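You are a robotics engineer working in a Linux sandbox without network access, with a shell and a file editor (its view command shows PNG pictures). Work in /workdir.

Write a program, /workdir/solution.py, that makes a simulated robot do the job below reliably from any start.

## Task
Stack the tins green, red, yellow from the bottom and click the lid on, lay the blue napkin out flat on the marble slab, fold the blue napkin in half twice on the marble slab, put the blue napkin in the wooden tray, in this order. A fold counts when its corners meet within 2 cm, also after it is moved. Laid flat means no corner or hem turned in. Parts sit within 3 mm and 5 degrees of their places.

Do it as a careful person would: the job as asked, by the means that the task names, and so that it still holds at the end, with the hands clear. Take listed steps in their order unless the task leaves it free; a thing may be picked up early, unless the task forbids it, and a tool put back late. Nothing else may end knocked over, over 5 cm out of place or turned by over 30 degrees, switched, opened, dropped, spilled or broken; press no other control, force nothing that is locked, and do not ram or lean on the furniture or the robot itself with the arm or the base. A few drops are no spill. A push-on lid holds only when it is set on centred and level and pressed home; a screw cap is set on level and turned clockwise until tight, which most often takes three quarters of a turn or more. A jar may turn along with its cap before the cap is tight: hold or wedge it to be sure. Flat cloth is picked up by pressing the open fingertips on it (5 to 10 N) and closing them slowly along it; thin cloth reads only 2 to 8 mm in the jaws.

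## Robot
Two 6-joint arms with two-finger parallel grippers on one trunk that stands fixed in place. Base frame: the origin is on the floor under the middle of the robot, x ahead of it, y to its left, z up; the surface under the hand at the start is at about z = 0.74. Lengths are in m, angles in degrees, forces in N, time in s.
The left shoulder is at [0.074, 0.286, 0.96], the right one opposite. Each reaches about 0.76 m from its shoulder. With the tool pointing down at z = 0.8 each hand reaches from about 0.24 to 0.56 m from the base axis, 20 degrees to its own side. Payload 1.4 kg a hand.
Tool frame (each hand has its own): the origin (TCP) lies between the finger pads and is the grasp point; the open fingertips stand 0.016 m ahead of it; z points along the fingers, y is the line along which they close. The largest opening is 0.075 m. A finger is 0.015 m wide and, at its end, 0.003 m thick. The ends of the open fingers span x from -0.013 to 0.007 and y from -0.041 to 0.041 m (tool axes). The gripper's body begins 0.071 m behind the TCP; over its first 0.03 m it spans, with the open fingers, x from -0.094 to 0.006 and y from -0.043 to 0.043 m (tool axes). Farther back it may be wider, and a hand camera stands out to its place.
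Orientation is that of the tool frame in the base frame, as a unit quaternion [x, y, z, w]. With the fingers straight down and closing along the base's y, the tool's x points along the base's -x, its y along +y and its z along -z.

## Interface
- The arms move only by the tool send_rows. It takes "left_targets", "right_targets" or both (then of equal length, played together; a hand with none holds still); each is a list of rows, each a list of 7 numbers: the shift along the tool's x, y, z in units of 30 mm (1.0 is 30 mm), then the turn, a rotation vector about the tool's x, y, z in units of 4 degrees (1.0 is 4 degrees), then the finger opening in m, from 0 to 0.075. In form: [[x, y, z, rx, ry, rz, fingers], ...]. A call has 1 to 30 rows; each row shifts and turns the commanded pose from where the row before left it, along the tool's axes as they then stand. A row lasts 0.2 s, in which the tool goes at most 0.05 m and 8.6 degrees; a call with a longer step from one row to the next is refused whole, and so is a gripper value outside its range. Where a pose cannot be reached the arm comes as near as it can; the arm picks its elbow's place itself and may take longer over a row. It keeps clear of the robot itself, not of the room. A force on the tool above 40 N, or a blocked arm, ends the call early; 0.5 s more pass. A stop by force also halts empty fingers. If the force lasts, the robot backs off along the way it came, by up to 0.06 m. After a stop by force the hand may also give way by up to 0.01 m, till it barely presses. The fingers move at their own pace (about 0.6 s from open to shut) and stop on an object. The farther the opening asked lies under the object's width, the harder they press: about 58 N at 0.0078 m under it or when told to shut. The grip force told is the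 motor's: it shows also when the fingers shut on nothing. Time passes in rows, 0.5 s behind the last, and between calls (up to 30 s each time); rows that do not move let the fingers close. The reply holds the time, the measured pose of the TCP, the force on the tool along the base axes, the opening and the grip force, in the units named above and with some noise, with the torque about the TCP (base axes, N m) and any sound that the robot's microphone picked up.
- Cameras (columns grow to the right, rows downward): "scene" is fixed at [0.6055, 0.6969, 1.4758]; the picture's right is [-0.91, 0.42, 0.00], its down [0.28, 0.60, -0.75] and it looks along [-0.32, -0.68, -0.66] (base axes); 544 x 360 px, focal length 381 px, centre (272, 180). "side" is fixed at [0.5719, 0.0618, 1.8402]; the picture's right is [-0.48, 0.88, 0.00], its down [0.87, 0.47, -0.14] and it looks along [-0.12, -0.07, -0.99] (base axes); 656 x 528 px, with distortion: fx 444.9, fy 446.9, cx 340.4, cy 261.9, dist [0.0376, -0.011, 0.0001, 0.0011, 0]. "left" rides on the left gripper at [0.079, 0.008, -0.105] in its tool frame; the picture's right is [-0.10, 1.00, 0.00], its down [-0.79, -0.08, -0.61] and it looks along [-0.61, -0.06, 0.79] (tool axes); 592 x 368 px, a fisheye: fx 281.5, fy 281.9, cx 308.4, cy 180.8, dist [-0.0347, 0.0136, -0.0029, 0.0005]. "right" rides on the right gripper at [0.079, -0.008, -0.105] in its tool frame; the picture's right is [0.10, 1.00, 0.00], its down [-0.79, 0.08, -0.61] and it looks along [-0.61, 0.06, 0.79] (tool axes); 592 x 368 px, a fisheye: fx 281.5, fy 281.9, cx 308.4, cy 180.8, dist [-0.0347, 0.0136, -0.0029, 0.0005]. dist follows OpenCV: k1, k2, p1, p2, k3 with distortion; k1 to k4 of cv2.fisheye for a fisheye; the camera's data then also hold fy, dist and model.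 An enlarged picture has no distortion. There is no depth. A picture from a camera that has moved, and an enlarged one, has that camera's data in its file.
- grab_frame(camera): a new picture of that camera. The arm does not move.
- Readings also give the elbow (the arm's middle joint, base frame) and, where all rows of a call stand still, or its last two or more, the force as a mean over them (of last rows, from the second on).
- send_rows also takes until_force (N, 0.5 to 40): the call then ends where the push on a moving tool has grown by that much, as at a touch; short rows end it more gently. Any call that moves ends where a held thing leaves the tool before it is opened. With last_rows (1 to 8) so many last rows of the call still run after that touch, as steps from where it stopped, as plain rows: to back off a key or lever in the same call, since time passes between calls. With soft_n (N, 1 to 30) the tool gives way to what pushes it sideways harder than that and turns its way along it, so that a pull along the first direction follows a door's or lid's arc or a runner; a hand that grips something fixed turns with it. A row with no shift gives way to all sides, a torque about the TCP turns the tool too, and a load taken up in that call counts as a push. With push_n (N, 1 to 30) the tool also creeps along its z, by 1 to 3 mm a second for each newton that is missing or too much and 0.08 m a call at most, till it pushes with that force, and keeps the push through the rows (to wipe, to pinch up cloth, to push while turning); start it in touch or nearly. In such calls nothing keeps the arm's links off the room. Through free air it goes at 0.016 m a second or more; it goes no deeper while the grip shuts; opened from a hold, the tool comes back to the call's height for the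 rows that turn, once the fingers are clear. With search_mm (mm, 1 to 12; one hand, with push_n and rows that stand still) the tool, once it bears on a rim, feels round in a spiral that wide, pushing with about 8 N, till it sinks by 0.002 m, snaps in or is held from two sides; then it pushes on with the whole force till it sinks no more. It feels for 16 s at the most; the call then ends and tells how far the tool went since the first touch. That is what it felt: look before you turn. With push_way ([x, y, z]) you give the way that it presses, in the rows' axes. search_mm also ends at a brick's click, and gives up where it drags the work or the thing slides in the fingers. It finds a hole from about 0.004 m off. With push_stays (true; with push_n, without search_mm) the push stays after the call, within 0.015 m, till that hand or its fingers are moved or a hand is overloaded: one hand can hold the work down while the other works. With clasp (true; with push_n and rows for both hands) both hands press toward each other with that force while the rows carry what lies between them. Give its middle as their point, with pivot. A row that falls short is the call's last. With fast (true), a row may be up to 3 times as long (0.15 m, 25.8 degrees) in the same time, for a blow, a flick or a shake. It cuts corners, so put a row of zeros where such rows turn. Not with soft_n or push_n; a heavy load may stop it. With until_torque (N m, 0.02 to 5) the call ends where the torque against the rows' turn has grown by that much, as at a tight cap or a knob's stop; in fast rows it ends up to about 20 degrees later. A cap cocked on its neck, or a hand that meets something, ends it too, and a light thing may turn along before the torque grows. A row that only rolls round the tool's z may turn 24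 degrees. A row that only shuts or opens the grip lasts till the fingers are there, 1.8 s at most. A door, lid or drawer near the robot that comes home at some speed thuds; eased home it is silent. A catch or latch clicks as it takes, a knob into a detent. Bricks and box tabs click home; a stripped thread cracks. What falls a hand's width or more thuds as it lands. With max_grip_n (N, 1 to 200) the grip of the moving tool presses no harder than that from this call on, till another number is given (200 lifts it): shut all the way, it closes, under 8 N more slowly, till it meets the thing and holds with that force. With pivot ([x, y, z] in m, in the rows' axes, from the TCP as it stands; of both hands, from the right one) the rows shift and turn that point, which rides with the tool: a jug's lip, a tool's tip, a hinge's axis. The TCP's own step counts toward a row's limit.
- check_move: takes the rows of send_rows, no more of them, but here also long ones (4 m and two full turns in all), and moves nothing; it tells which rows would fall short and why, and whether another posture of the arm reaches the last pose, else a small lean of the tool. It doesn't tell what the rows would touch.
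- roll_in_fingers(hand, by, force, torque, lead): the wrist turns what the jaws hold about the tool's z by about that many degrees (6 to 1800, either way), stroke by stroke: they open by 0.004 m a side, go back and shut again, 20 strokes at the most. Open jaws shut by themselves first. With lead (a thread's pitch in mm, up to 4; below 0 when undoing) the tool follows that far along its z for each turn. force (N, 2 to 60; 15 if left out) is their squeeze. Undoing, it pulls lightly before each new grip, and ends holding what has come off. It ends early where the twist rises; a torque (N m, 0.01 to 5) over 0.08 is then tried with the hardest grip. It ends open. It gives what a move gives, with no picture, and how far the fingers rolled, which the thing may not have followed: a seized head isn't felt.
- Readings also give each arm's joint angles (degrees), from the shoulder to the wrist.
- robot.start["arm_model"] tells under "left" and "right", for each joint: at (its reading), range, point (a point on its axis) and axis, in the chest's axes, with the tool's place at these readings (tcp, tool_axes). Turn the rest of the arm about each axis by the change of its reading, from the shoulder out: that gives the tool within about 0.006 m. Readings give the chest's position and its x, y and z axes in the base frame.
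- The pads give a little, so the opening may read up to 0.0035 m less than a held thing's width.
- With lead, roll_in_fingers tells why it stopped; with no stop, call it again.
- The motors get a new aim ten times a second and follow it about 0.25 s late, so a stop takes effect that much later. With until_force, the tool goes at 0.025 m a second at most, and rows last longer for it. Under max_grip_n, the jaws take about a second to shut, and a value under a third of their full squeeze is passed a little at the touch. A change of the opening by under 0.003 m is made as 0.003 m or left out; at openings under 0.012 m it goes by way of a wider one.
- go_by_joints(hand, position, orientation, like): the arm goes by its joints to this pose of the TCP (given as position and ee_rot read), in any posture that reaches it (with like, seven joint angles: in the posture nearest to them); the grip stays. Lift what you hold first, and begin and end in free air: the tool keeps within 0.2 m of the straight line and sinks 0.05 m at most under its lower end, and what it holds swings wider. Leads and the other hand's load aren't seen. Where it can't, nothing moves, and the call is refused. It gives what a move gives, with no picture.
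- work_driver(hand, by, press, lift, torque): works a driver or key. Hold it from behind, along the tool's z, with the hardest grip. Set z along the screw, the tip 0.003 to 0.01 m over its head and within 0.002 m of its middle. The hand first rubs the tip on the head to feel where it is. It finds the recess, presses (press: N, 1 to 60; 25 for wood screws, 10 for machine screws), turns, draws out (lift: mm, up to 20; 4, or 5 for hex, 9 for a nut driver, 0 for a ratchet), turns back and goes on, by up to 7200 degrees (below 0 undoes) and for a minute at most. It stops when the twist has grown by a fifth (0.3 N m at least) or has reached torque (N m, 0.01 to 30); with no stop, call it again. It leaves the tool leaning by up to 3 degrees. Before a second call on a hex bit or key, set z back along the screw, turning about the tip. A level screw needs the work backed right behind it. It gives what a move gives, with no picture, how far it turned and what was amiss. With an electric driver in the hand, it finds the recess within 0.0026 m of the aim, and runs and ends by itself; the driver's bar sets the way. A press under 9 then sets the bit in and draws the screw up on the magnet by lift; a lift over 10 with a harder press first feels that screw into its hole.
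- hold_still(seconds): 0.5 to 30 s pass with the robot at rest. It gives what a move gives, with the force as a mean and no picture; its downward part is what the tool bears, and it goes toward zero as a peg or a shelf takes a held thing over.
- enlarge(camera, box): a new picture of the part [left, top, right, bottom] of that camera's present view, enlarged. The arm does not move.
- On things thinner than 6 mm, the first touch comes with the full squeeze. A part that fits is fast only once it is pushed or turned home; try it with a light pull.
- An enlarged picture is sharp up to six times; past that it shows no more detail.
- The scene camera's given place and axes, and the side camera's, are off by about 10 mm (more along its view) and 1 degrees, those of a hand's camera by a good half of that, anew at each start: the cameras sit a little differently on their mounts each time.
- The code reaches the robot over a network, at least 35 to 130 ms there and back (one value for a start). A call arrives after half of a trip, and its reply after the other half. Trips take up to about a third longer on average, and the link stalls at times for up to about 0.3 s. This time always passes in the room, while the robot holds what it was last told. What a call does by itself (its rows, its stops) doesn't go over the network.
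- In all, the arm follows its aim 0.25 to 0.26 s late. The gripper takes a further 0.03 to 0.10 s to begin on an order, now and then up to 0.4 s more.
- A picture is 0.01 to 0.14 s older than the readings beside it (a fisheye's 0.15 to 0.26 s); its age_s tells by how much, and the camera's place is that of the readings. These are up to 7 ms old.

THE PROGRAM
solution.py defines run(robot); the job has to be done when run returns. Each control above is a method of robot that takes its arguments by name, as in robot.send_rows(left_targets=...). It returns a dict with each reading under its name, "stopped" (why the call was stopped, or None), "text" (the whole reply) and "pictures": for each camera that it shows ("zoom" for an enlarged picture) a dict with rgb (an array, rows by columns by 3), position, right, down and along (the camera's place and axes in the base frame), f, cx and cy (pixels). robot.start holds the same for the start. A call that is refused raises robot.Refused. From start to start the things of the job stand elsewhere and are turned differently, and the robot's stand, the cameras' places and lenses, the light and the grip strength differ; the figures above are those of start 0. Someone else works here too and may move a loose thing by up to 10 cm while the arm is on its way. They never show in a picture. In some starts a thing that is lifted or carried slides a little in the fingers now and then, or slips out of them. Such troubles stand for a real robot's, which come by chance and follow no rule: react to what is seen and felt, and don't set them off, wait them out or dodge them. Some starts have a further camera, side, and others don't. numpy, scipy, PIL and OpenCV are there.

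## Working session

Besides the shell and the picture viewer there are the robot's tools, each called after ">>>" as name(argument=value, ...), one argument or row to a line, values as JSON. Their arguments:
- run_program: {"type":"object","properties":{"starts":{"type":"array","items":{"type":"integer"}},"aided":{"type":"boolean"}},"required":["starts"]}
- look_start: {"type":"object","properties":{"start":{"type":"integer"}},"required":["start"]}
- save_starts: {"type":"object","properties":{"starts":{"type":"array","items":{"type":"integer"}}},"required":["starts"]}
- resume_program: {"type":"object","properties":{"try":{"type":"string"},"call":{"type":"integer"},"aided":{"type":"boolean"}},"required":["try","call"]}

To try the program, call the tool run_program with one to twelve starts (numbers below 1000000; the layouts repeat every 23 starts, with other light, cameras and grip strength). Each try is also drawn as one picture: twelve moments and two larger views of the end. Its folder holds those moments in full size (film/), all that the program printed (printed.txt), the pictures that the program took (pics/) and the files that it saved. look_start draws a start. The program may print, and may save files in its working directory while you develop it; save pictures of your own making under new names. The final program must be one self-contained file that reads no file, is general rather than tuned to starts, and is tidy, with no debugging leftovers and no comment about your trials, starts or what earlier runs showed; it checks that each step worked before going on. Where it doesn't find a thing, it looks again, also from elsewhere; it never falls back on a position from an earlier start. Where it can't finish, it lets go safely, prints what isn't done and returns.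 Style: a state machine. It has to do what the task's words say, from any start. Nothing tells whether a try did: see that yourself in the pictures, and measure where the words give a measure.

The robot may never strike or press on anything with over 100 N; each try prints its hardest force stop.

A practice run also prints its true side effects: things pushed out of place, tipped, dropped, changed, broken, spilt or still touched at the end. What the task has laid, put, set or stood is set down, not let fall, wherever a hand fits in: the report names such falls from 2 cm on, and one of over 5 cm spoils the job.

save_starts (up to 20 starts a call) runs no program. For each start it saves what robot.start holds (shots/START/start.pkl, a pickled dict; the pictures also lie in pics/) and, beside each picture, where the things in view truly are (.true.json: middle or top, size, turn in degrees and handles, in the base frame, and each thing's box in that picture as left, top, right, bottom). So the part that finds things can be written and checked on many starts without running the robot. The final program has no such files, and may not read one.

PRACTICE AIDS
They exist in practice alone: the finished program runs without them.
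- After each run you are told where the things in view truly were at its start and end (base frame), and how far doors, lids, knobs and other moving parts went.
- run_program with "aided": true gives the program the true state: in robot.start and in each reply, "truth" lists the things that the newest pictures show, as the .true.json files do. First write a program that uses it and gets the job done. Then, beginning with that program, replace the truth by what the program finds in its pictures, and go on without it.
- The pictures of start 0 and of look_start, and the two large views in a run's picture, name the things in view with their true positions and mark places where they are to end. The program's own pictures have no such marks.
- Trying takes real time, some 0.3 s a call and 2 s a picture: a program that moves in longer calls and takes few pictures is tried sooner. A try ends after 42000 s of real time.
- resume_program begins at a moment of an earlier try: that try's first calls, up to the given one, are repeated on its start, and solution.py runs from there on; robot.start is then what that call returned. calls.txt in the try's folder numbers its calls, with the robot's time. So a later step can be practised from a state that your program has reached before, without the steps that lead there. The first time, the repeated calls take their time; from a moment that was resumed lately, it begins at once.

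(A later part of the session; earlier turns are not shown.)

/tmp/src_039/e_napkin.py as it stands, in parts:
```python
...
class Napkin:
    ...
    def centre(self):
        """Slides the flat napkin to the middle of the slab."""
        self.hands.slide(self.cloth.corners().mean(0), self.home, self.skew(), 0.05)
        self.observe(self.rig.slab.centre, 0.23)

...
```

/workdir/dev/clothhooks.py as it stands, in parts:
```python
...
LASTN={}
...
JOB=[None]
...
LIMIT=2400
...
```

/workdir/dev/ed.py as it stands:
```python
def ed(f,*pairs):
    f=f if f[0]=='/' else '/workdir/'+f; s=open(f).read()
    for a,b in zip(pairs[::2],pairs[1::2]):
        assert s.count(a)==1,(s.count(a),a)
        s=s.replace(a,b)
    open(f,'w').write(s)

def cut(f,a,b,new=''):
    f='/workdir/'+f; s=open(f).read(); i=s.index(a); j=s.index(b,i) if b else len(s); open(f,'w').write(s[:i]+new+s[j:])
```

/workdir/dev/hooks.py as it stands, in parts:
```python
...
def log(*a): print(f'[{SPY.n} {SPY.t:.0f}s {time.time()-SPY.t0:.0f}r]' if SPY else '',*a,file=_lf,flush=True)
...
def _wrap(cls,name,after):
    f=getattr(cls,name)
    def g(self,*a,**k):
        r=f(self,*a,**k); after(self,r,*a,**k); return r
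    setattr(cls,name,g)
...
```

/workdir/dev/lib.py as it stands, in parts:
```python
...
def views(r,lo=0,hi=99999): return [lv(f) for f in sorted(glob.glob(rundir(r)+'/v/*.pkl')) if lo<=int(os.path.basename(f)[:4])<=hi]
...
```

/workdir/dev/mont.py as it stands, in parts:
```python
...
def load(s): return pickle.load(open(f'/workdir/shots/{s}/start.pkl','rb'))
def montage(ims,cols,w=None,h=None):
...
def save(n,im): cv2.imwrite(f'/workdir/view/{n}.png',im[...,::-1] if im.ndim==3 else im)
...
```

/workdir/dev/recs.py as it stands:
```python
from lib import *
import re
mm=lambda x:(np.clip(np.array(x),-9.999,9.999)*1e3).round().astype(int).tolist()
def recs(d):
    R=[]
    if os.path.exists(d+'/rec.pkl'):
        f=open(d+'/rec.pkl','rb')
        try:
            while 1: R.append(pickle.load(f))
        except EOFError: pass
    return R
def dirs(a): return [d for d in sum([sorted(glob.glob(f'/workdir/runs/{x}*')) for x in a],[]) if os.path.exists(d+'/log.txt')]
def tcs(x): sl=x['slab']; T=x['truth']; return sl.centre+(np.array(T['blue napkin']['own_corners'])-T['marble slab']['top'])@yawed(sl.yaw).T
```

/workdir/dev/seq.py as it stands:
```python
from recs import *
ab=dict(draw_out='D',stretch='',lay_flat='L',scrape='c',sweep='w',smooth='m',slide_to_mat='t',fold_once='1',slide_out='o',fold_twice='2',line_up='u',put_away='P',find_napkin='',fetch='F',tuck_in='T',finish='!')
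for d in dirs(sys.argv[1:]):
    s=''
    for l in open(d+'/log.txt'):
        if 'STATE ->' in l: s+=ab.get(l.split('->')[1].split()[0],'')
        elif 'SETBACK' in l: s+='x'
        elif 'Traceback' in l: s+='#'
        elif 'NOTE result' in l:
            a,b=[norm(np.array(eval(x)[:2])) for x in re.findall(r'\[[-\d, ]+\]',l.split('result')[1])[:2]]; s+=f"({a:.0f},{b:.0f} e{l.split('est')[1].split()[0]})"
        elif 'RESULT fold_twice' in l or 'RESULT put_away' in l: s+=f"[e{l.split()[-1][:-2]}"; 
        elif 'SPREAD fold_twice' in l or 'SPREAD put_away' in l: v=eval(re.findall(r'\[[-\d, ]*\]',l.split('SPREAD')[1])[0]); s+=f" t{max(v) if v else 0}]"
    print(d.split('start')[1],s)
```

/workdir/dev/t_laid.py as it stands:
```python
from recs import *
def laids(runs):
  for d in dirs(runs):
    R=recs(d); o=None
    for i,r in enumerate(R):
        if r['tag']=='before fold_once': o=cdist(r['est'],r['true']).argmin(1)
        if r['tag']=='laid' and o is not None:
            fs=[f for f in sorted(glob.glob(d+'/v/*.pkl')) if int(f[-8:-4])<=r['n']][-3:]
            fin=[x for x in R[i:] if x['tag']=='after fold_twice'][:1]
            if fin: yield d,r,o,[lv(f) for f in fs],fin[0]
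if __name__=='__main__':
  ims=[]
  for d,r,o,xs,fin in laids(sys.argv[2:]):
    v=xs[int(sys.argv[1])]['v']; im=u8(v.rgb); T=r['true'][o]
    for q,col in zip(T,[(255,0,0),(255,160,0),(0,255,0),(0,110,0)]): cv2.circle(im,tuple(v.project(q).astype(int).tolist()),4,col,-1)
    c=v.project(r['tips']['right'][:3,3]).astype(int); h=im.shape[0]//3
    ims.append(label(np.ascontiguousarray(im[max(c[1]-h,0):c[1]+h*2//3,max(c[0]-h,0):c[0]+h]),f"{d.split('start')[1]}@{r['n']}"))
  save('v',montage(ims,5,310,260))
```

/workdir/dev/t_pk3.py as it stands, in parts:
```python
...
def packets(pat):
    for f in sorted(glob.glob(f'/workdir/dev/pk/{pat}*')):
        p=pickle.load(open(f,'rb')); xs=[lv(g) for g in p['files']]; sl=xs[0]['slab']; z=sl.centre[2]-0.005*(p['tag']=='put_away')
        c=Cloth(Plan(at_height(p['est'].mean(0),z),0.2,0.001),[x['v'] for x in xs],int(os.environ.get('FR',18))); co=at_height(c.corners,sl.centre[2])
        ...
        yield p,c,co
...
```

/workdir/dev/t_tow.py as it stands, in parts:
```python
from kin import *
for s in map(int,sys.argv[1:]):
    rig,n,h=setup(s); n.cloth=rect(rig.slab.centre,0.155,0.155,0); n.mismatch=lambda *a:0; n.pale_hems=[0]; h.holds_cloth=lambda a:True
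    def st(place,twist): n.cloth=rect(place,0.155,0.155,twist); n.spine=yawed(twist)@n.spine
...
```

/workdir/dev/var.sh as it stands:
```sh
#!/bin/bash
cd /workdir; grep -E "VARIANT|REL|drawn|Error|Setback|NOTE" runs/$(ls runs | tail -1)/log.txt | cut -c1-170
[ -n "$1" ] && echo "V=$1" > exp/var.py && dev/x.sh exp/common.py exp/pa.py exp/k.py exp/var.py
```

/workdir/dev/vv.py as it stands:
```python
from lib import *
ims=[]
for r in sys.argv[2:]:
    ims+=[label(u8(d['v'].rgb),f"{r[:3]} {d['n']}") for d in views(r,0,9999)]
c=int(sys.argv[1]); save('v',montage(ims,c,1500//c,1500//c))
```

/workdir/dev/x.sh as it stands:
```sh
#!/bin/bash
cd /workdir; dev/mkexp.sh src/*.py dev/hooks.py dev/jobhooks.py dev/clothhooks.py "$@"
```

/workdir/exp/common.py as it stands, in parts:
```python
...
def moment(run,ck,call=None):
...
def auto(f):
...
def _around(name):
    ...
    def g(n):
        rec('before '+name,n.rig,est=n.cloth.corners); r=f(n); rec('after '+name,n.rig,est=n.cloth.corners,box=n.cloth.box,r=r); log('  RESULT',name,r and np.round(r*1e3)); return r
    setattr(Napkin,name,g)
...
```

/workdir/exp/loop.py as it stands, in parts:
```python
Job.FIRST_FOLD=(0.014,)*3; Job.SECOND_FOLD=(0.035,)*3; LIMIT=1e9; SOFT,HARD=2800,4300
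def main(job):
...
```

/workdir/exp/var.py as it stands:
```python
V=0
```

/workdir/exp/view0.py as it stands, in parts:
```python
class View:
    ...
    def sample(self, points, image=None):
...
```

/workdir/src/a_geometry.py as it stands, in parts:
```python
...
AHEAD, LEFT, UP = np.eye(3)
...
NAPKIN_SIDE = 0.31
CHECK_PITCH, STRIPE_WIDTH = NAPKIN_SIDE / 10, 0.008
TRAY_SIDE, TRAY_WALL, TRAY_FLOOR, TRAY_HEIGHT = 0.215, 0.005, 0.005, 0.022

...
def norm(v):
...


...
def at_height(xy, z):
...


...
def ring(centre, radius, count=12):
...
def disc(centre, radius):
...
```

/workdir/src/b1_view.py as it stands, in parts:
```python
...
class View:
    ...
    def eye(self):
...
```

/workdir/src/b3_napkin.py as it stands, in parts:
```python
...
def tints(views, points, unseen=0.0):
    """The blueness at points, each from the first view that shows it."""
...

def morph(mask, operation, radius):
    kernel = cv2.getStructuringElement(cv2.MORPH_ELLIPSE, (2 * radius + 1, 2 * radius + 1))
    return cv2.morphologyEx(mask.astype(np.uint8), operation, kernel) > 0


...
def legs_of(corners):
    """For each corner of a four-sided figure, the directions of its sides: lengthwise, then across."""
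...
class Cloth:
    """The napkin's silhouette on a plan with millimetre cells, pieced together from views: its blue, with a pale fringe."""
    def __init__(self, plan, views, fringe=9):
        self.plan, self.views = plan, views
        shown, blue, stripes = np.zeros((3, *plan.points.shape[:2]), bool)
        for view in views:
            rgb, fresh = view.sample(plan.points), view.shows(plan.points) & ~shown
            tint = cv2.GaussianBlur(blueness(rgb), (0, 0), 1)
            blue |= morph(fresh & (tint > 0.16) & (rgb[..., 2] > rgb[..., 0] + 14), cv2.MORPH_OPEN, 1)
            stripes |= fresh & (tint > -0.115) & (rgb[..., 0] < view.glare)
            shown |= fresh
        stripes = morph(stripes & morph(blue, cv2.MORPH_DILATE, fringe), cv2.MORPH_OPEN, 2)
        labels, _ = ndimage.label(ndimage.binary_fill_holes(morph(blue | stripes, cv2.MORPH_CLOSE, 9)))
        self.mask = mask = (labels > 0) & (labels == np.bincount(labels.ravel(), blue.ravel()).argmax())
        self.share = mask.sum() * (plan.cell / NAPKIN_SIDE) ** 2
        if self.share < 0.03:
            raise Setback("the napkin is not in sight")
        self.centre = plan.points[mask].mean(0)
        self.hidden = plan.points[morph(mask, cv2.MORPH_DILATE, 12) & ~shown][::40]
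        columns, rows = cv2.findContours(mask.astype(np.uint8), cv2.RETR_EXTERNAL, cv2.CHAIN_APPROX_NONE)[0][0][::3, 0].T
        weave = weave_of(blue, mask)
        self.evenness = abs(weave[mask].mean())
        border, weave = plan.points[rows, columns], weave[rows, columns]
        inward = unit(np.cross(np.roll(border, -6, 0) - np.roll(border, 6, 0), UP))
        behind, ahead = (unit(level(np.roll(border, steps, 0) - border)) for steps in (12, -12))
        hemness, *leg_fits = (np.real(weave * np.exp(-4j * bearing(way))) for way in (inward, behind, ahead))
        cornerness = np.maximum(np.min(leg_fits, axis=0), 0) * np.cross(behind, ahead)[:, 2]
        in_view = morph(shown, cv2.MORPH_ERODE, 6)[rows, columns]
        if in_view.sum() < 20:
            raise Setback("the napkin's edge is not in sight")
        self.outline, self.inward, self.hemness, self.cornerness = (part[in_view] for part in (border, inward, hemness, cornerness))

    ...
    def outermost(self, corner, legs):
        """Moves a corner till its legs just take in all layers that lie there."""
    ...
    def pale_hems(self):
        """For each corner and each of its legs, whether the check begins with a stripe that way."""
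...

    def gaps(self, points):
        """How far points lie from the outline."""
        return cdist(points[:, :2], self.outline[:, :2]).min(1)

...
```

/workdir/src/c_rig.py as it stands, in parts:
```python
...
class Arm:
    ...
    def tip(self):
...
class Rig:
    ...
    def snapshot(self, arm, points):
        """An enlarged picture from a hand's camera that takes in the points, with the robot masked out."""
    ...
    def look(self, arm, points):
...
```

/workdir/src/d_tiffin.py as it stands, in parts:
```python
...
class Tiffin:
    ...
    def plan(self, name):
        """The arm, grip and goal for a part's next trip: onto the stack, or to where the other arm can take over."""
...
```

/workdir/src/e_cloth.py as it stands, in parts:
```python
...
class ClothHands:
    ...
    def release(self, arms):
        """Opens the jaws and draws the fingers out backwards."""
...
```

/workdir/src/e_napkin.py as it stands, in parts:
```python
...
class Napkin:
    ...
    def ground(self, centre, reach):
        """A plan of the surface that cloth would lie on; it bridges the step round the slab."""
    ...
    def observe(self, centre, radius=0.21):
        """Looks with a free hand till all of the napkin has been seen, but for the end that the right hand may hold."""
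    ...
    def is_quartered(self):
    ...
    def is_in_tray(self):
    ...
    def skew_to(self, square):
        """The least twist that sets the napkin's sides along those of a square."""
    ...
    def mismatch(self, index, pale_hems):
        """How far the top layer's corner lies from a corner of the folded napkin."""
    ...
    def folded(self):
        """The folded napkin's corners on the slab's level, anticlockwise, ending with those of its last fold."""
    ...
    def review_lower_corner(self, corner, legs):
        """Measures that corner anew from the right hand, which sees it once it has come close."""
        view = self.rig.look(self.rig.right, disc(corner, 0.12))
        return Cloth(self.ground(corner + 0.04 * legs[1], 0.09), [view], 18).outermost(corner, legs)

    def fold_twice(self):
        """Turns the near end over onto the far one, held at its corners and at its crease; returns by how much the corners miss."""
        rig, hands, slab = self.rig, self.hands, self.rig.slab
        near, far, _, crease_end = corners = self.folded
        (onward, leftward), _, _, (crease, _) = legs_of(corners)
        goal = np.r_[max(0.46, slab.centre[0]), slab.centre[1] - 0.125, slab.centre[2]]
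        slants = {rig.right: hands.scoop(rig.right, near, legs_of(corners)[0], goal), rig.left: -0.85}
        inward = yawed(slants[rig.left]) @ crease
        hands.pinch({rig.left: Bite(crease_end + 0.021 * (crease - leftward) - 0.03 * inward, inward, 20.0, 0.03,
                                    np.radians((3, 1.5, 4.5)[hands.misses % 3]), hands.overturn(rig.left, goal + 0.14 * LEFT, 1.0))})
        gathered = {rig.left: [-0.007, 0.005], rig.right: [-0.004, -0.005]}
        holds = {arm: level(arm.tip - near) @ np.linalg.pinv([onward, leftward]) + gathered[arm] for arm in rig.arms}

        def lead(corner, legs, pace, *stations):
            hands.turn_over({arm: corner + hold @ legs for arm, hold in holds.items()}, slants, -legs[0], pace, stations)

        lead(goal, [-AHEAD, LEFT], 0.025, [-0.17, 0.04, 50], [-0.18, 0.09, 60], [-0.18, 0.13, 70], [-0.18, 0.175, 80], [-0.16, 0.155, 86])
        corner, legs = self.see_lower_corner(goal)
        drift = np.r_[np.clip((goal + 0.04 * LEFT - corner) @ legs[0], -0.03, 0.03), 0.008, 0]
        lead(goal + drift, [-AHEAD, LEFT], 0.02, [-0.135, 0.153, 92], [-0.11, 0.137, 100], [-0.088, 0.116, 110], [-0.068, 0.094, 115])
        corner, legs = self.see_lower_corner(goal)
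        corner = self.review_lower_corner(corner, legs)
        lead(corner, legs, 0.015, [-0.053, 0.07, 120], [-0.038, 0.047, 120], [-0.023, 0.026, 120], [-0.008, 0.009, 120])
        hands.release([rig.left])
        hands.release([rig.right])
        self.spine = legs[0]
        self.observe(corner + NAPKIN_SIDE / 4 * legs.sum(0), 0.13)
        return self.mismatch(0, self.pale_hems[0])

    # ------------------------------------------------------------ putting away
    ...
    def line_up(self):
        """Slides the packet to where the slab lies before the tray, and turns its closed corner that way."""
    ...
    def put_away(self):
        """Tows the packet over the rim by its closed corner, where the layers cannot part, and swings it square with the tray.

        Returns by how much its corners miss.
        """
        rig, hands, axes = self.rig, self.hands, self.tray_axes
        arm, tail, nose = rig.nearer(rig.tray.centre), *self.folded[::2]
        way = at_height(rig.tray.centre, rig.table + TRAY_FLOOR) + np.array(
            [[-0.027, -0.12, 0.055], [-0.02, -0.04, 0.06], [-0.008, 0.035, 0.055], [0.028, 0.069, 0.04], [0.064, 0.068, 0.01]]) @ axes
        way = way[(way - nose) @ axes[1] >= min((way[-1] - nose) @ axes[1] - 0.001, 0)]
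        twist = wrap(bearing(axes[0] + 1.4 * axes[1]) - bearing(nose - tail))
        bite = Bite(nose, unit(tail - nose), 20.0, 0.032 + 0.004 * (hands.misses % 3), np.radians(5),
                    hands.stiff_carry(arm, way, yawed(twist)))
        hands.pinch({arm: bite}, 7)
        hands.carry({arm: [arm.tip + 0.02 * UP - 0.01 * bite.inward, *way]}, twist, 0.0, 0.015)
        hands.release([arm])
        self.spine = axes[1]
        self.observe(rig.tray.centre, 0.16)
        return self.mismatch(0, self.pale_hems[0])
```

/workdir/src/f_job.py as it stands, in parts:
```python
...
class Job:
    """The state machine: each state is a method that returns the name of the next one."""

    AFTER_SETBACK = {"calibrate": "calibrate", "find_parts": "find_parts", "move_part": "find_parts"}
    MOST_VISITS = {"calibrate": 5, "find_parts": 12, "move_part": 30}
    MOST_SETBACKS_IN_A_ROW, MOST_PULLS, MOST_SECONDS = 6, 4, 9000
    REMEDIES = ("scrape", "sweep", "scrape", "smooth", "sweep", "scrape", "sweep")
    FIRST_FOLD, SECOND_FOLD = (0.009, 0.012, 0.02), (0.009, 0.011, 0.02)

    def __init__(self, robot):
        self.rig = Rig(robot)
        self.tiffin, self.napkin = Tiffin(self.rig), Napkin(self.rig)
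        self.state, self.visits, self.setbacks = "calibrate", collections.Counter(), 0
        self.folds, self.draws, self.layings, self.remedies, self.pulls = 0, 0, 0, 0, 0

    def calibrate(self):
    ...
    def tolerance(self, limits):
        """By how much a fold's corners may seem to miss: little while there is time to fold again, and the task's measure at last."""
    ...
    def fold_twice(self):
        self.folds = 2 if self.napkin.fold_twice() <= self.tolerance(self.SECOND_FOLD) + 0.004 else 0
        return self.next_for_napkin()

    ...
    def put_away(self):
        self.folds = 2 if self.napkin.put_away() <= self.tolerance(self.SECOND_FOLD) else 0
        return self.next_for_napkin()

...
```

View /workdir/view/v.png

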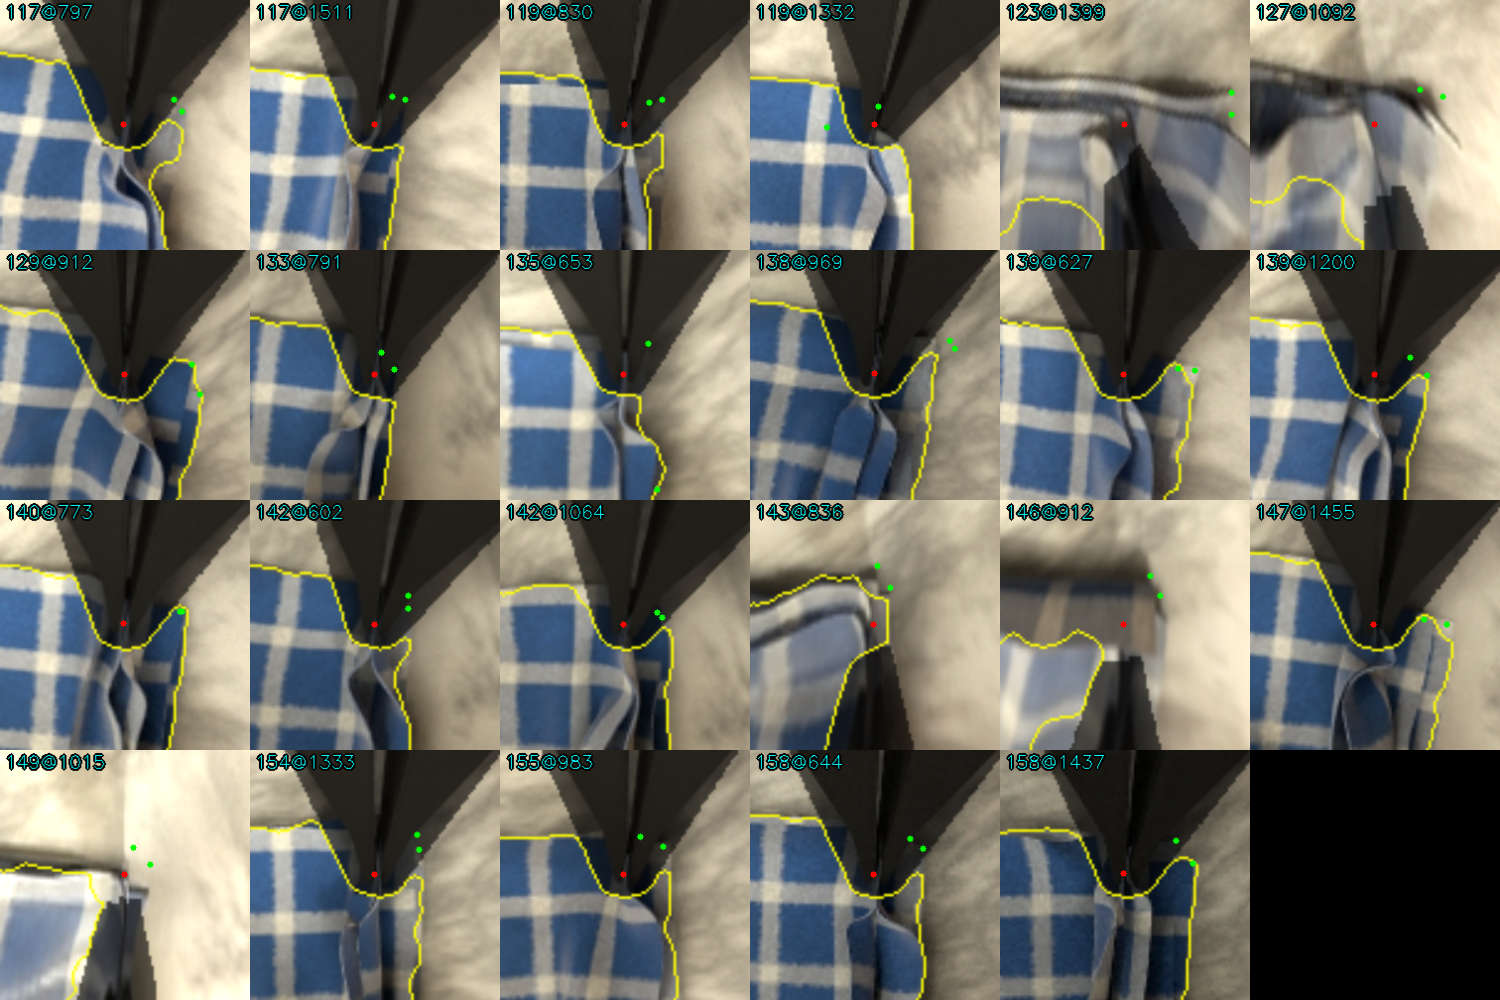

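```bash
cd /workdir/dev && cat > t_laid3.py <<'EOF'
from t_laid import *
rows={r['name']:r for r in pickle.load(open('rows.pkl','rb'))}
def hem_ahead(view,tip,legs):
    steps=np.arange(50)/1000
    points=tip+np.dstack(np.meshgrid(-steps,np.arange(-14,15)/1000))@legs
    cloth=(tints([view],points,-1)>-0.115)&(view.sample(points)[...,0]<view.glare)
    return steps[morph(cloth,cv2.MORPH_OPEN,2).any(0)].max(initial=0),cloth
ims=[]
for d,r,o,xs,fin in laids(sys.argv[1:]):
    v=xs[2]['v']; sl=xs[2]['slab']; tip=r['tips']['right'][:3,3]; T=r['true'][o]; F=fin['true'][o]
    base=at_height(tip,sl.centre[2]); e,cl=hem_ahead(v,base,np.array([-AHEAD,LEFT])); name=d.split('start')[1]
    q=rows.get(f"{name}@{fin['n']}"); mis=[x for x in recs(d) if x['tag']=='mismatch' and x['n']==fin['n']]
    j0=[l for l in open(d+'/log.txt') if 'NOTE in hand' in l and int(l[1:].split()[0])<r['n']][-1].split(']] ')[1].split()[0]
    print(name,r['n'],'side' if v.eye[2]-base[2]<0.1 else 'up','true',mm(T[2:,0]-tip[0]),'est',mm(e),'corner-tip',mis and mm((mis[0]['corner']-tip)[0]),'FINAL',mm((F[:2]-F[2:]).mean(0)[:2]),'t',q and mm(q['t']),'e',q and mm(q['e']),'W',q and mm(q['W']),'jaw',j0,r['jaws']['right'],r['jaws']['left'])
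EOF
python3 t_laid3.py 224 225 226
```

```text
117 797 up true [20, 23] est 24 corner-tip 28 FINAL [-1, -3] t 11 e 17 W 163 jaw 0.0019 0.0019 0.0019
117 1511 up true [7, 12] est 9 corner-tip 19 FINAL [-58, 55] t 179 e 18 W 162 jaw 0.0016 0.0014 0.002
119 830 up true [10, 15] est 15 corner-tip 25 FINAL [1, 3] t 28 e 21 W 160 jaw 0.0018 0.0018 0.0018
119 1332 up true [-19, 2] est 11 corner-tip 24 FINAL [25, 3] t 40 e 15 W 153 jaw 0.0016 0.0016 0.0021
123 1399 side true [44, 44] est 49 corner-tip 43 FINAL [-18, -2] t 22 e 24 W 158 jaw 0.0017 0.002 0.002
126 756 side true [21, 22] est 23 corner-tip 42 FINAL [10, 9] t 26 e 24 W 160 jaw 0.0021 0.0021 0.0021
127 524 side true [9, 9] est 6 corner-tip 24 FINAL [20, 10] t 24 e 12 W 161 jaw 0.002 0.0019 0.0019
127 1092 side true [19, 28] est 24 corner-tip 40 FINAL [3, 6] t 24 e 18 W 158 jaw 0.0019 0.0019 0.0019
129 912 up true [27, 30] est 31 corner-tip 33 FINAL [-7, -16] t 27 e 23 W 171 jaw 0.0019 0.0019 0.0019
133 791 up true [3, 8] est 7 corner-tip 18 FINAL [16, -1] t 22 e 5 W 159 jaw 0.0018 0.0018 0.0022
135 653 up true [10, 13] est 6 corner-tip 27 FINAL [1, -27] t 65 e 19 W 169 jaw 0.0017 0.0017 0.0019
138 969 up true [31, 33] est 24 corner-tip 37 FINAL [-1, -3] t 6 e 11 W 162 jaw 0.002 0.002 0.0015
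139 627 up true [22, 29] est 27 corner-tip 28 FINAL [-10, -9] t 23 e 17 W 160 jaw 0.0019 0.0019 0.0019
139 1200 up true [14, 21] est 21 corner-tip 24 FINAL [-2, -6] t 20 e 28 W 171 jaw 0.0016 0.0016 0.0019
140 773 up true [24, 23] est 25 corner-tip 25 FINAL [-5, -7] t 16 e 12 W 164 jaw 0.0019 0.0019 0.0019
142 602 up true [14, 14] est 14 corner-tip 29 FINAL [10, -3] t 15 e 7 W 162 jaw 0.002 0.002 0.002
142 1064 up true [13, 15] est 18 corner-tip 25 FINAL [4, -6] t 9 e 8 W 163 jaw 0.002 0.002 0.002
143 836 side true [1, 6] est 6 corner-tip 29 FINAL [17, -3] t 24 e 10 W 157 jaw 0.0019 0.0021 0.0021
146 912 side true [14, 10] est 5 corner-tip 29 FINAL [0, 13] t 27 e 19 W 162 jaw 0.0019 0.0019 0.0019
147 1455 up true [20, 29] est 31 corner-tip 44 FINAL [7, -3] t 29 e 30 W 159 jaw 0.0017 0.0017 0.0017
149 1015 side true [4, 11] est 6 corner-tip 22 FINAL [-67, 71] t 227 e 8 W 152 jaw 0.0015 0.0015 0.0019
154 1333 up true [17, 18] est 19 corner-tip 24 FINAL [1, 0] t 15 e 26 W 161 jaw 0.0022 0.0022 0.0022
155 983 up true [16, 7] est 18 corner-tip 20 FINAL [2, -1] t 11 e 16 W 160 jaw 0.0017 0.0017 0.002
158 644 up true [15, 20] est 18 corner-tip 25 FINAL [3, -4] t 10 e 12 W 162 jaw 0.0019 0.0021 0.0017
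158 1437 up true [21, 28] est 28 corner-tip 26 FINAL [-35, 12] t 41 e 34 W 159 jaw 0.0019 0.0017 0.0019
```

```bash
cd /workdir/dev && cat > t_pk7.py <<'EOF'
from t_pk3 import *
def regularity(c,corner,legs):
    steps=np.arange(18,143)/1000
    face=cv2.GaussianBlur(tints(c.views[1:],corner+0.004*UP+np.dstack(np.meshgrid(steps,steps))@legs),(0,0),1.5)
    return [cv2.matchTemplate(face[k*31-4:,k*31-4:],face[:121-k*31,:121-k*31],cv2.TM_CCOEFF_NORMED).max() for k in(1,2)],face
ims=[]
for pat in ('fold_twice','put_away'):
  out=[]
  for p,c,co in packets(pat):
    T=p['true']; t=cdist(T[:,:2],T[:,:2]).max()
    if t<0.021 or t>0.07:
        r,face=regularity(c,at_height(co[0],c.centre[2]),legs_of(co)[0]); out.append((r[1],f"{p['d'].split('start')[1]} t{mm(t)} {r[0]:.2f} {r[1]:.2f} ev{c.evenness:.2f} W{mm(norm(co[1]-co[0]))}"))
        if t>0.07: ims.append(u8(c.views[1].sample(c.plan.points))[80:-80,80:-80])
  print(' | '.join(x for _,x in sorted(out)))
save('v',montage(ims,5,240,240))
EOF
python3 t_pk7.py
```

```text
117 t179 0.17 -0.09 ev0.44 W162 | 149 t227 0.59 0.50 ev0.51 W147 | 139 t20 0.83 0.57 ev0.56 W173 | 140 t16 0.76 0.66 ev0.61 W166 | 110 t16 0.78 0.68 ev0.56 W157 | 110 t19 0.94 0.71 ev0.60 W158 | 103 t17 0.89 0.77 ev0.57 W157 | 142 t15 0.96 0.85 ev0.60 W160 | 158 t10 0.90 0.86 ev0.58 W164 | 105 t5 0.97 0.88 ev0.59 W160 | 142 t9 0.93 0.89 ev0.64 W164 | 93 t14 0.83 0.89 ev0.55 W158 | 101 t20 0.93 0.90 ev0.62 W156 | 97 t17 0.94 0.93 ev0.61 W161 | 117 t11 0.95 0.93 ev0.61 W162 | 155 t11 0.96 0.94 ev0.62 W159 | 138 t6 0.92 0.94 ev0.62 W162 | 101 t13 0.94 0.94 ev0.63 W157 | 109 t165 0.91 0.94 ev0.59 W171 | 102 t18 0.96 0.95 ev0.59 W167 | 154 t15 0.97 0.96 ev0.60 W158 | 99 t14 0.97 0.98 ev0.60 W166
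135 t75 0.79 -0.05 ev0.54 W170 | 158 t70 0.42 0.05 ev0.50 W157 | 110 t19 0.76 0.33 ev0.58 W163 | 139 t20 0.85 0.47 ev0.55 W171 | 149 t229 0.80 0.58 ev0.55 W154 | 127 t20 0.84 0.82 ev0.58 W163 | 138 t15 0.91 0.85 ev0.56 W164 | 142 t16 0.92 0.87 ev0.60 W159 | 154 t20 0.94 0.87 ev0.51 W159 | 101 t20 0.94 0.94 ev0.62 W164 | 142 t13 0.96 0.95 ev0.60 W164 | 110 t15 0.95 0.95 ev0.60 W152 | 155 t7 0.94 0.96 ev0.58 W155 | 97 t13 0.96 0.96 ev0.63 W167 | 101 t7 0.96 0.97 ev0.64 W159
```

View /workdir/view/v.png

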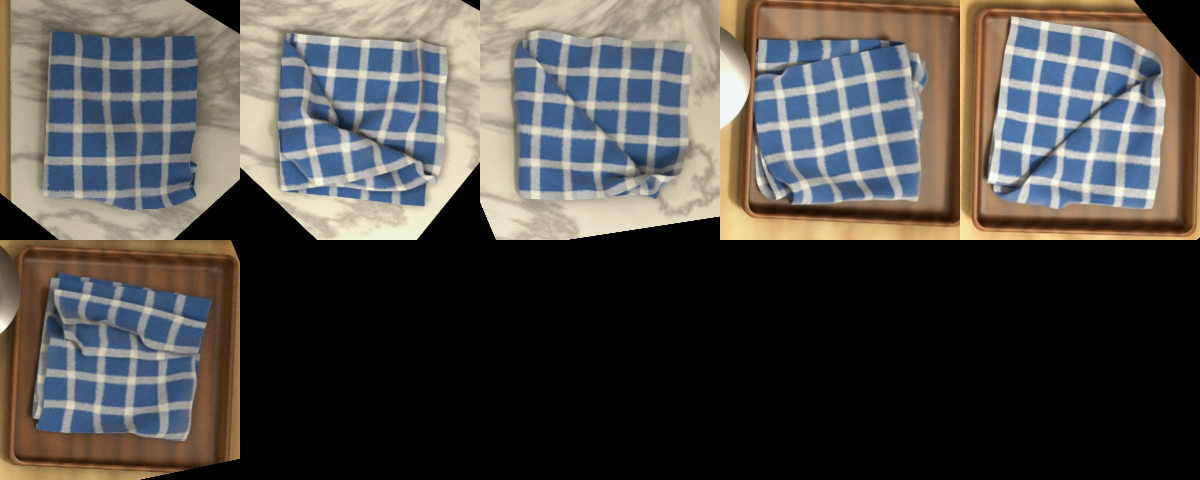

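```bash
cd /workdir/dev && python3 - <<'EOF'
from ed import *
ed('src/b3_napkin.py','''def morph(mask, operation, radius):''','''def cloth_beyond(view, point, legs):
    """How far cloth shows beyond a point, against the first of a corner's legs."""
    steps = np.arange(50) / 1000
    points = point + np.dstack(np.meshgrid(-steps, np.arange(-14, 15) / 1000)) @ legs
    cloth = (tints([view], points, -1) > PALE_TINT) & (view.sample(points)[..., 0] < view.glare)
    return steps[morph(cloth, cv2.MORPH_OPEN, 2).any(0)].max(initial=0)


def morph(mask, operation, radius):''',
'(tint > -0.115)','(tint > PALE_TINT)',
'''    def gaps(self, points):''','''    def has_unbroken_check(self, corner, legs):
        """Whether the check runs on from a corner across the quartered napkin, as it does when no layer is turned back."""
        steps = np.arange(18, 143) / 1000
        face = cv2.GaussianBlur(tints(self.views, corner + 0.002 * UP + np.dstack(np.meshgrid(steps, steps)) @ legs), (0, 0), 1.5)
        return cv2.matchTemplate(face[58:, 58:], face[:59, :59], cv2.TM_CCOEFF_NORMED).max() > 0.6

    def gaps(self, points):''')
ed('src/a_geometry.py','''CHECK_PITCH, STRIPE_WIDTH = NAPKIN_SIDE / 10, 0.008
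''','''CHECK_PITCH, STRIPE_WIDTH, PALE_TINT = NAPKIN_SIDE / 10, 0.008, -0.115
''')
ed('src/e_napkin.py','''        lead(corner, legs, 0.015, [-0.053, 0.07, 120], [-0.038, 0.047, 120], [-0.023, 0.026, 120], [-0.008, 0.009, 120])
        hands.release([rig.left])
        hands.release([rig.right])
        self.spine = legs[0]
        self.observe(corner + NAPKIN_SIDE / 4 * legs.sum(0), 0.13)
        return self.mismatch(0, self.pale_hems[0])
''','''        lead(corner, legs, 0.015, [-0.055, 0.07, 120], [-0.041, 0.047, 120], [-0.027, 0.026, 120], [-0.012, 0.009, 120])
        landing = at_height(rig.right.tip, slab.centre[2])
        uncovered = cloth_beyond(rig.snapshot(rig.right, ring(landing, 0.12)), landing, legs)
        hands.release([rig.left])
        hands.release([rig.right])
        self.spine = legs[0]
        self.observe(corner + NAPKIN_SIDE / 4 * legs.sum(0), 0.13)
        return max(self.packet_mismatch(), max((landing - self.folded[0]) @ legs[0], 0.027) - uncovered)

    def packet_mismatch(self):
        """By how much the quartered napkin's corners miss; lower layers that hide sideways make it too wide."""
        corners = self.folded
        if not self.cloth.has_unbroken_check(corners[0], legs_of(corners)[0]):
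            return np.inf
        return max(self.mismatch(0, self.pale_hems[0]), 1.2 * (norm(corners[1] - corners[0]) - NAPKIN_SIDE / 2))
''',
'''        """Measures that corner anew from the right hand, which sees it once it has come close."""
        view = self.rig.look(self.rig.right, disc(corner, 0.12))
        return Cloth(self.ground(corner + 0.04 * legs[1], 0.09), [view], 18).outermost(corner, legs)''',
'''        """Measures that corner anew from the right hand, which sees it once it has come close."""
        view = self.rig.look(self.rig.right, disc(corner, 0.12))
        return Cloth(self.ground(corner + 0.04 * legs[1], 0.09), [view], 18).outermost(corner, legs)''')
EOF
python3 seq.py 226 | cut -c1-900; cat t_rev2.py | cut -c1-260
```

```text
138 DLLDLcwcmwcwLc1(4,2 e11)oo2[e11u t12]P[e20! t16]xDxDxFDxDLcwcmwcmwLcwc
139 xxDLcm1(6,9 e3)ooo2[e17u t24]P[e28! t34]xFDDLcwcmmm1(9,16 e12)ooo2[e28u t21]P[e18! t20]
140 xxDDLcwm1(1,7 e14)ooo2[e12u t24]P[e21! t24]DDLmmmmt1(14,7 e30)DDDLcwcm
142 DDL1(8,3 e5)oo2[e7u t15]P[e18! t16]DLcmmtw1(3,2 e4)oo2[e8u t12]P[e11! t13]
143 xxDLLDDLcwc1(18,1 e9)oooo2[e9u t24]P[e30! t25]DLcwcmwm1(5,10 e17)DLmm1(24,21 e22)D
145 xDxDLc1(10,9 e16)DDLcwc1(4,10 e34)DLDLcwcmwcwLcwcmw1(28,18 e33)DF
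146 DLcm1(16,12 e15)DLm1(19,4 e17)Dcwcmwc1(9,23 e12)oo2[e19u t29]P[e23! t33]
147 DxDLct1(22,6 e19)DDcwcmmtmwc1xDDDLcwcmwcw1(11,17 e13)ooo2[e30u t30]P[e45D t59]
149 DLcw1(27,15 e18)DLLDDDDxDLcm1(11,5 e5)oo2[e7u t22]P[e7F t24]DxD
154 xxDxDLmt1(12,14 e29)DLxDLcwcmmmm1(6,11 e7)oo2x2[e27u t18]P[e38F t22]DLm
155 DDLcmmmm1(34,11 e16)Dcwtcmt1(15,9 e11)ooo2[e16u t11]P[e8! t7]
158 DLxLcm1(6,6 e4)ooo2[e12u t10]P[e35F t29]DDLmmt1(15,21 e19)DDLcwcm1(14,8 e6)ooo2[e34u t52]P[e33! t73]
from recs import *
def bound(c,corner,legs,reach=0.07,pc=4):
    pl=((c.outline-corner)@np.linalg.pinv(legs)); pl=pl[pl.max(1)<reach]
    if not len(pl): return corner
    return corner+(np.percentile(pl,pc,axis=0)+0.001)@legs
def ground(sl,centre,reach):
    plan=Plan(centre,reach,0.001); plan.points[...,2]=np.maximum(sl.centre[2]-0.01*(sl.beyond(level(plan.points))>=0),sl.centre[2]-np.maximum(sl.beyond(plan.points)-0.02,0)/3); return plan
rows=[]
for d in dirs(sys.argv[1:]):
    L=open(d+'/log.txt').read().splitlines()
    for l in L:
        if 'NOTE lower' in l: b=np.radians([float(x) for x in l.split('[')[-1].strip(']').split()]); legs=heading(b); n0=int(l[1:].split()[0]); lo=np.array(eval(re.search(r'\[\[.*\]\]',l)[0]))/1e3
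        if 'NOTE review' in l:
            n=int(l[1:].split()[0])
            try: x=lv(f'{d}/v/{n:04d}.pkl')
            except Exception: continue
            v=x['v']; T=tcs(x); sl=x['slab']; T=T[np.argsort(T[:,2])[:2]]
            e=at_height(T.mean(0)-lo.mean(0),sl.centre[2]); t=legs@(T.mean(0)-e)
            r=[unit(v.eye-e)[2],*t,*(legs@(T[0]-T[1]))]
            try:
                for fr in (9,18):
                    c=Cloth(ground(sl,e+0.04*legs[1],0.09),[v],fr)
                    r+=[*(legs@(c.sharpen(e,legs)-e)-t),*(legs@(bound(c,e,legs)-e)-t),*(legs@(bound(c,e,legs,0.04)-e)-t)]
            except Setback: continue
            rows.append(r); print(d.split('/')[-1],n,round(r[0],2),'t',mm(r[1:3]),'d',mm(r[3:5]),'|',*[mm(r[i:i+2]) for i in range(5,len(r),2)])
R=np.array(rows); np.save('/tmp/rev.npy',R); print(len(R)); print(mm(R.mean(0))); print(mm(R.std(0)))
```

```bash
cd /workdir/dev && grep -c "cloth_beyond\|has_unbroken_check" ../src/b3_napkin.py ../src/e_napkin.py && python3 - <<'EOF'
from ed import *
ed('src/e_napkin.py','''        self.observe(rig.tray.centre, 0.16)
        return self.mismatch(0, self.pale_hems[0])''','''        self.observe(rig.tray.centre, 0.16)
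        return self.packet_mismatch()''')
ed('src/f_job.py','(0.009, 0.012, 0.02), (0.009, 0.011, 0.02)','(0.0125, 0.014, 0.02), (0.0155, 0.017, 0.022)',
'self.tolerance(self.SECOND_FOLD) + 0.004 else','self.tolerance(self.SECOND_FOLD) else',
'self.napkin.put_away() <= self.tolerance(self.SECOND_FOLD) else','self.napkin.put_away() <= self.tolerance(self.SECOND_FOLD) + 0.002 else')
ed('exp/loop.py','Job.SECOND_FOLD=(0.035,)*3; LIMIT=1e9; SOFT,HARD=2800,4300','Job.SECOND_FOLD=(0.028,)*3; LIMIT=1e9; SOFT,HARD=2700,4000')
open('/workdir/exp/loop.py','a').write('''
_cb=cloth_beyond
def cloth_beyond(*a):
    r=_cb(*a); log('NOTE uncovered',mm(r)); return r
_wrap(Napkin,'packet_mismatch',lambda n,r:log('NOTE visible',mm(r),'W',mm(norm(n.folded[1]-n.folded[0])),'skew',n.rig.tray and round(np.degrees(n.skew_to(n.rig.tray)))))
''')
EOF
cd /workdir; sed -i 's/r and np.round(r\*1e3))/r and mm(r))/' exp/common.py; sed -n 60,72p dev/clothhooks.py | cut -c1-250
cat > exp/k.py <<'EOF'
moment('226_start139',661)
def f(job,rig,n):
    JOB[:]=[job]; LASTN['ref']=0; n.line_up(); n.put_away(); log('NOTE',n.skew_to(rig.tray),mm(n.cloth.centre-rig.tray.centre),n.is_in_tray(),n.is_quartered())
    log('NOTE',cloth_beyond(n.cloth.views[0],n.folded[0]+0.02*legs_of(n.folded)[0].sum(0),legs_of(n.folded)[0]))
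auto(f)
EOF
sed -i 's/\*way\]}, twist, 0.0, 0.015)/*way]}, twist, 0.4, 0.015)/' src/e_napkin.py; dev/x.sh exp/common.py exp/loop.py exp/k.py
```

```text
../src/b3_napkin.py:2
../src/e_napkin.py:2
        log('  SHAPE',j.state,'->',r,*s)
        if j.folds and 'blue napkin' in SPY.truth: nap()
    except Exception as e: log('  SHAPE',e)
_wrap(Job,'next_for_napkin',_shape)
def _mi(c,r,corner,legs,pale):
    e=''; corner=c.outermost(corner,legs); f,sc=find_top_corner(c.views,corner,legs,pale)
    if 'blue napkin' in SPY.truth: t=truec(JOB[0].rig); d=t-corner; d=d[norm(d)<0.07]; e=mm(d[np.argsort(-d[:,2])]@np.r_[legs,[UP]].T)
    log('  swatch',mm(r),mm(legs@(f-corner)),round(float(sc),2),'gap',mm(c.gaps(corner[None])[0]),'true',e); rec('mismatch',JOB[0].rig,corner=corner,legs=legs,pale=pale,found=f,est=c.corners)
_wrap(Cloth,'mismatch',_mi)
JOB=[None]
_step=Job.step
def _st(j): JOB[0]=j; _step(j)
Job.step=_st
```

>>> resume_program(
  try="226_start139",
  call=661,
  aided=true,
)

```text
start 139: the program ran to its end; ended at 926 s after 34 calls; force stops 0; side effects: none; picture: runs/234_start139/film.png
truly, at the start (base frame, m): green tiffin tin middle [0.3, 0.24, 0.763], turned -172.0 degrees; red tiffin tin middle [0.258, -0.249, 0.763], turned -91.0 degrees; yellow tiffin tin middle [0.304, 0.374, 0.763], turned -49.0 degrees; tiffin lid middle [0.275, -0.375, 0.754], turned -51.0 degrees; blue napkin middle [0.548, -0.281, 0.763], its own corners [[0.548, -0.266, 0.741], [0.613, -0.341, 0.743], [0.574, -0.261, 0.79], [0.461, -0.209, 0.741]], 17% lying open; marble slab top [0.41, -0.01, 0.75], turned -90.0 degrees; lunch tray top [0.501, 0.319, 0.745], turned -91.0 degrees; wooden tray middle [0.501, 0.319, 0.751], turned -91.0 degrees
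truly, at the end (base frame, m): green tiffin tin middle [0.3, 0.24, 0.763], turned -172.0 degrees; red tiffin tin middle [0.3, 0.241, 0.803], turned -95.0 degrees; yellow tiffin tin middle [0.301, 0.241, 0.843], turned -51.0 degrees; tiffin lid middle [0.301, 0.241, 0.874], turned 109.0 degrees; blue napkin middle [0.496, 0.331, 0.749], its own corners [[0.436, 0.239, 0.746], [0.427, 0.262, 0.754], [0.433, 0.25, 0.756], [0.436, 0.246, 0.747]], 26% lying open; marble slab top [0.41, -0.01, 0.75], turned -90.0 degrees; lunch tray top [0.501, 0.319, 0.745], turned -91.0 degrees; wooden tray middle [0.501, 0.319, 0.751], turned -91.0 degrees
```

```bash
cd /workdir && dev/var.sh; cd dev; python3 vv.py 4 234_start139
```

```text
[676 897s 36r] REL before [[9, -3, 1], [-11, 9, 8], [0, 0, 11], [6, 2, 2]] max3 24 max2 23 ref [401, -59] top 18
[683 906s 64r]   drawn [('left', 1.6, [-1, -23, 2], 'yaw -5 z [ 0.18 -0.12 -0.98]')]
[695 925s 121r] NOTE visible 20 W 157 skew -6
[695 925s 121r] REL after [[3, -11, -4], [-6, 12, 4], [0, 0, 6], [3, -4, -3]] max3 26 max2 25 ref [432, 251] top 19
[695 925s 121r] NOTE -0.1057502917152855 [2, 14, -17] True True
[695 925s 121r] NOTE uncovered 23
[695 925s 121r] NOTE 0.023
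```

View /workdir/view/v.png

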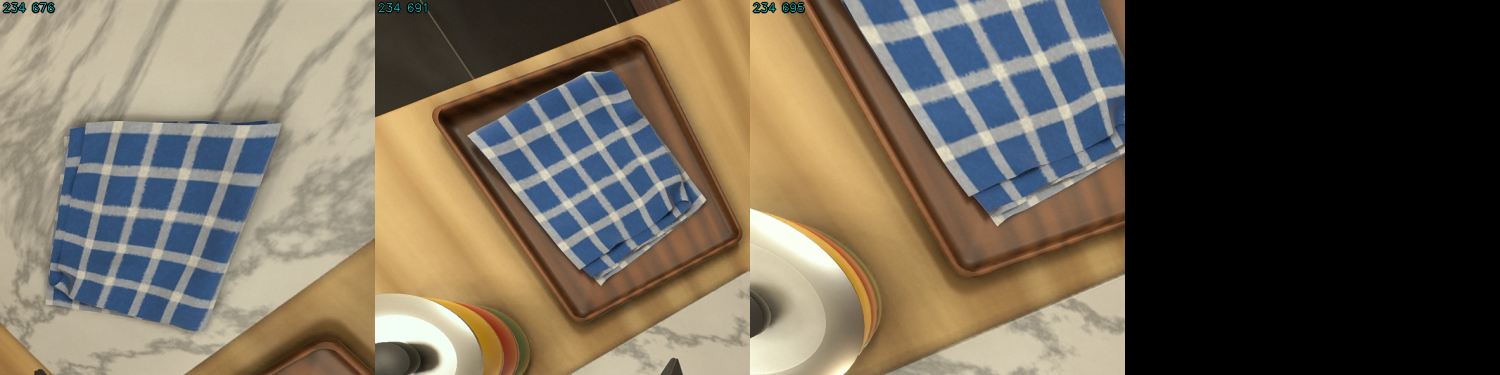

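```bash
cd /workdir && sed -i 's/\[-0.008, 0.035, 0.055\], \[0.028, 0.069, 0.04\], \[0.064, 0.068, 0.01\]/[-0.008, 0.03, 0.055], [0.026, 0.061, 0.04], [0.061, 0.059, 0.01]/' src/e_napkin.py && python3 - <<'EOF'
import sys; sys.path.insert(0,'/workdir/dev')
from ed import *
ed('src/e_napkin.py',"way = way[(way - nose) @ axes[1] >= min((way[-1] - nose) @ axes[1] - 0.001, 0)]","way = way[np.count_nonzero((way[:3] - nose) @ axes[1] < 0):]")
EOF
cd dev; sed -i 's/n.mismatch=lambda \*a:0;/n.packet_mismatch=lambda *a:0;/' t_tow.py; python3 t_tow.py 7 17; cd ..; mkdir -p bak/235; cp src/*.py bak/235/; dev/x.sh exp/common.py exp/loop.py; df -h /workdir | tail -1
```

```text
7 [0.53 0.6 ] G [('left', '-14/[ 0.  -0.1]', [8, 94, -18])] R [('-46/[0.4 0.4]', [61, 59, -7])]
17 [0.61 0.22] G [('left', '-17/[ 0.4 -0.2]', [24, 127, -38])] R [('-27/[ 0.5 -0.4]', [57, 63, -7])]
/dev/vda        252G   33G   49G  41% /
```

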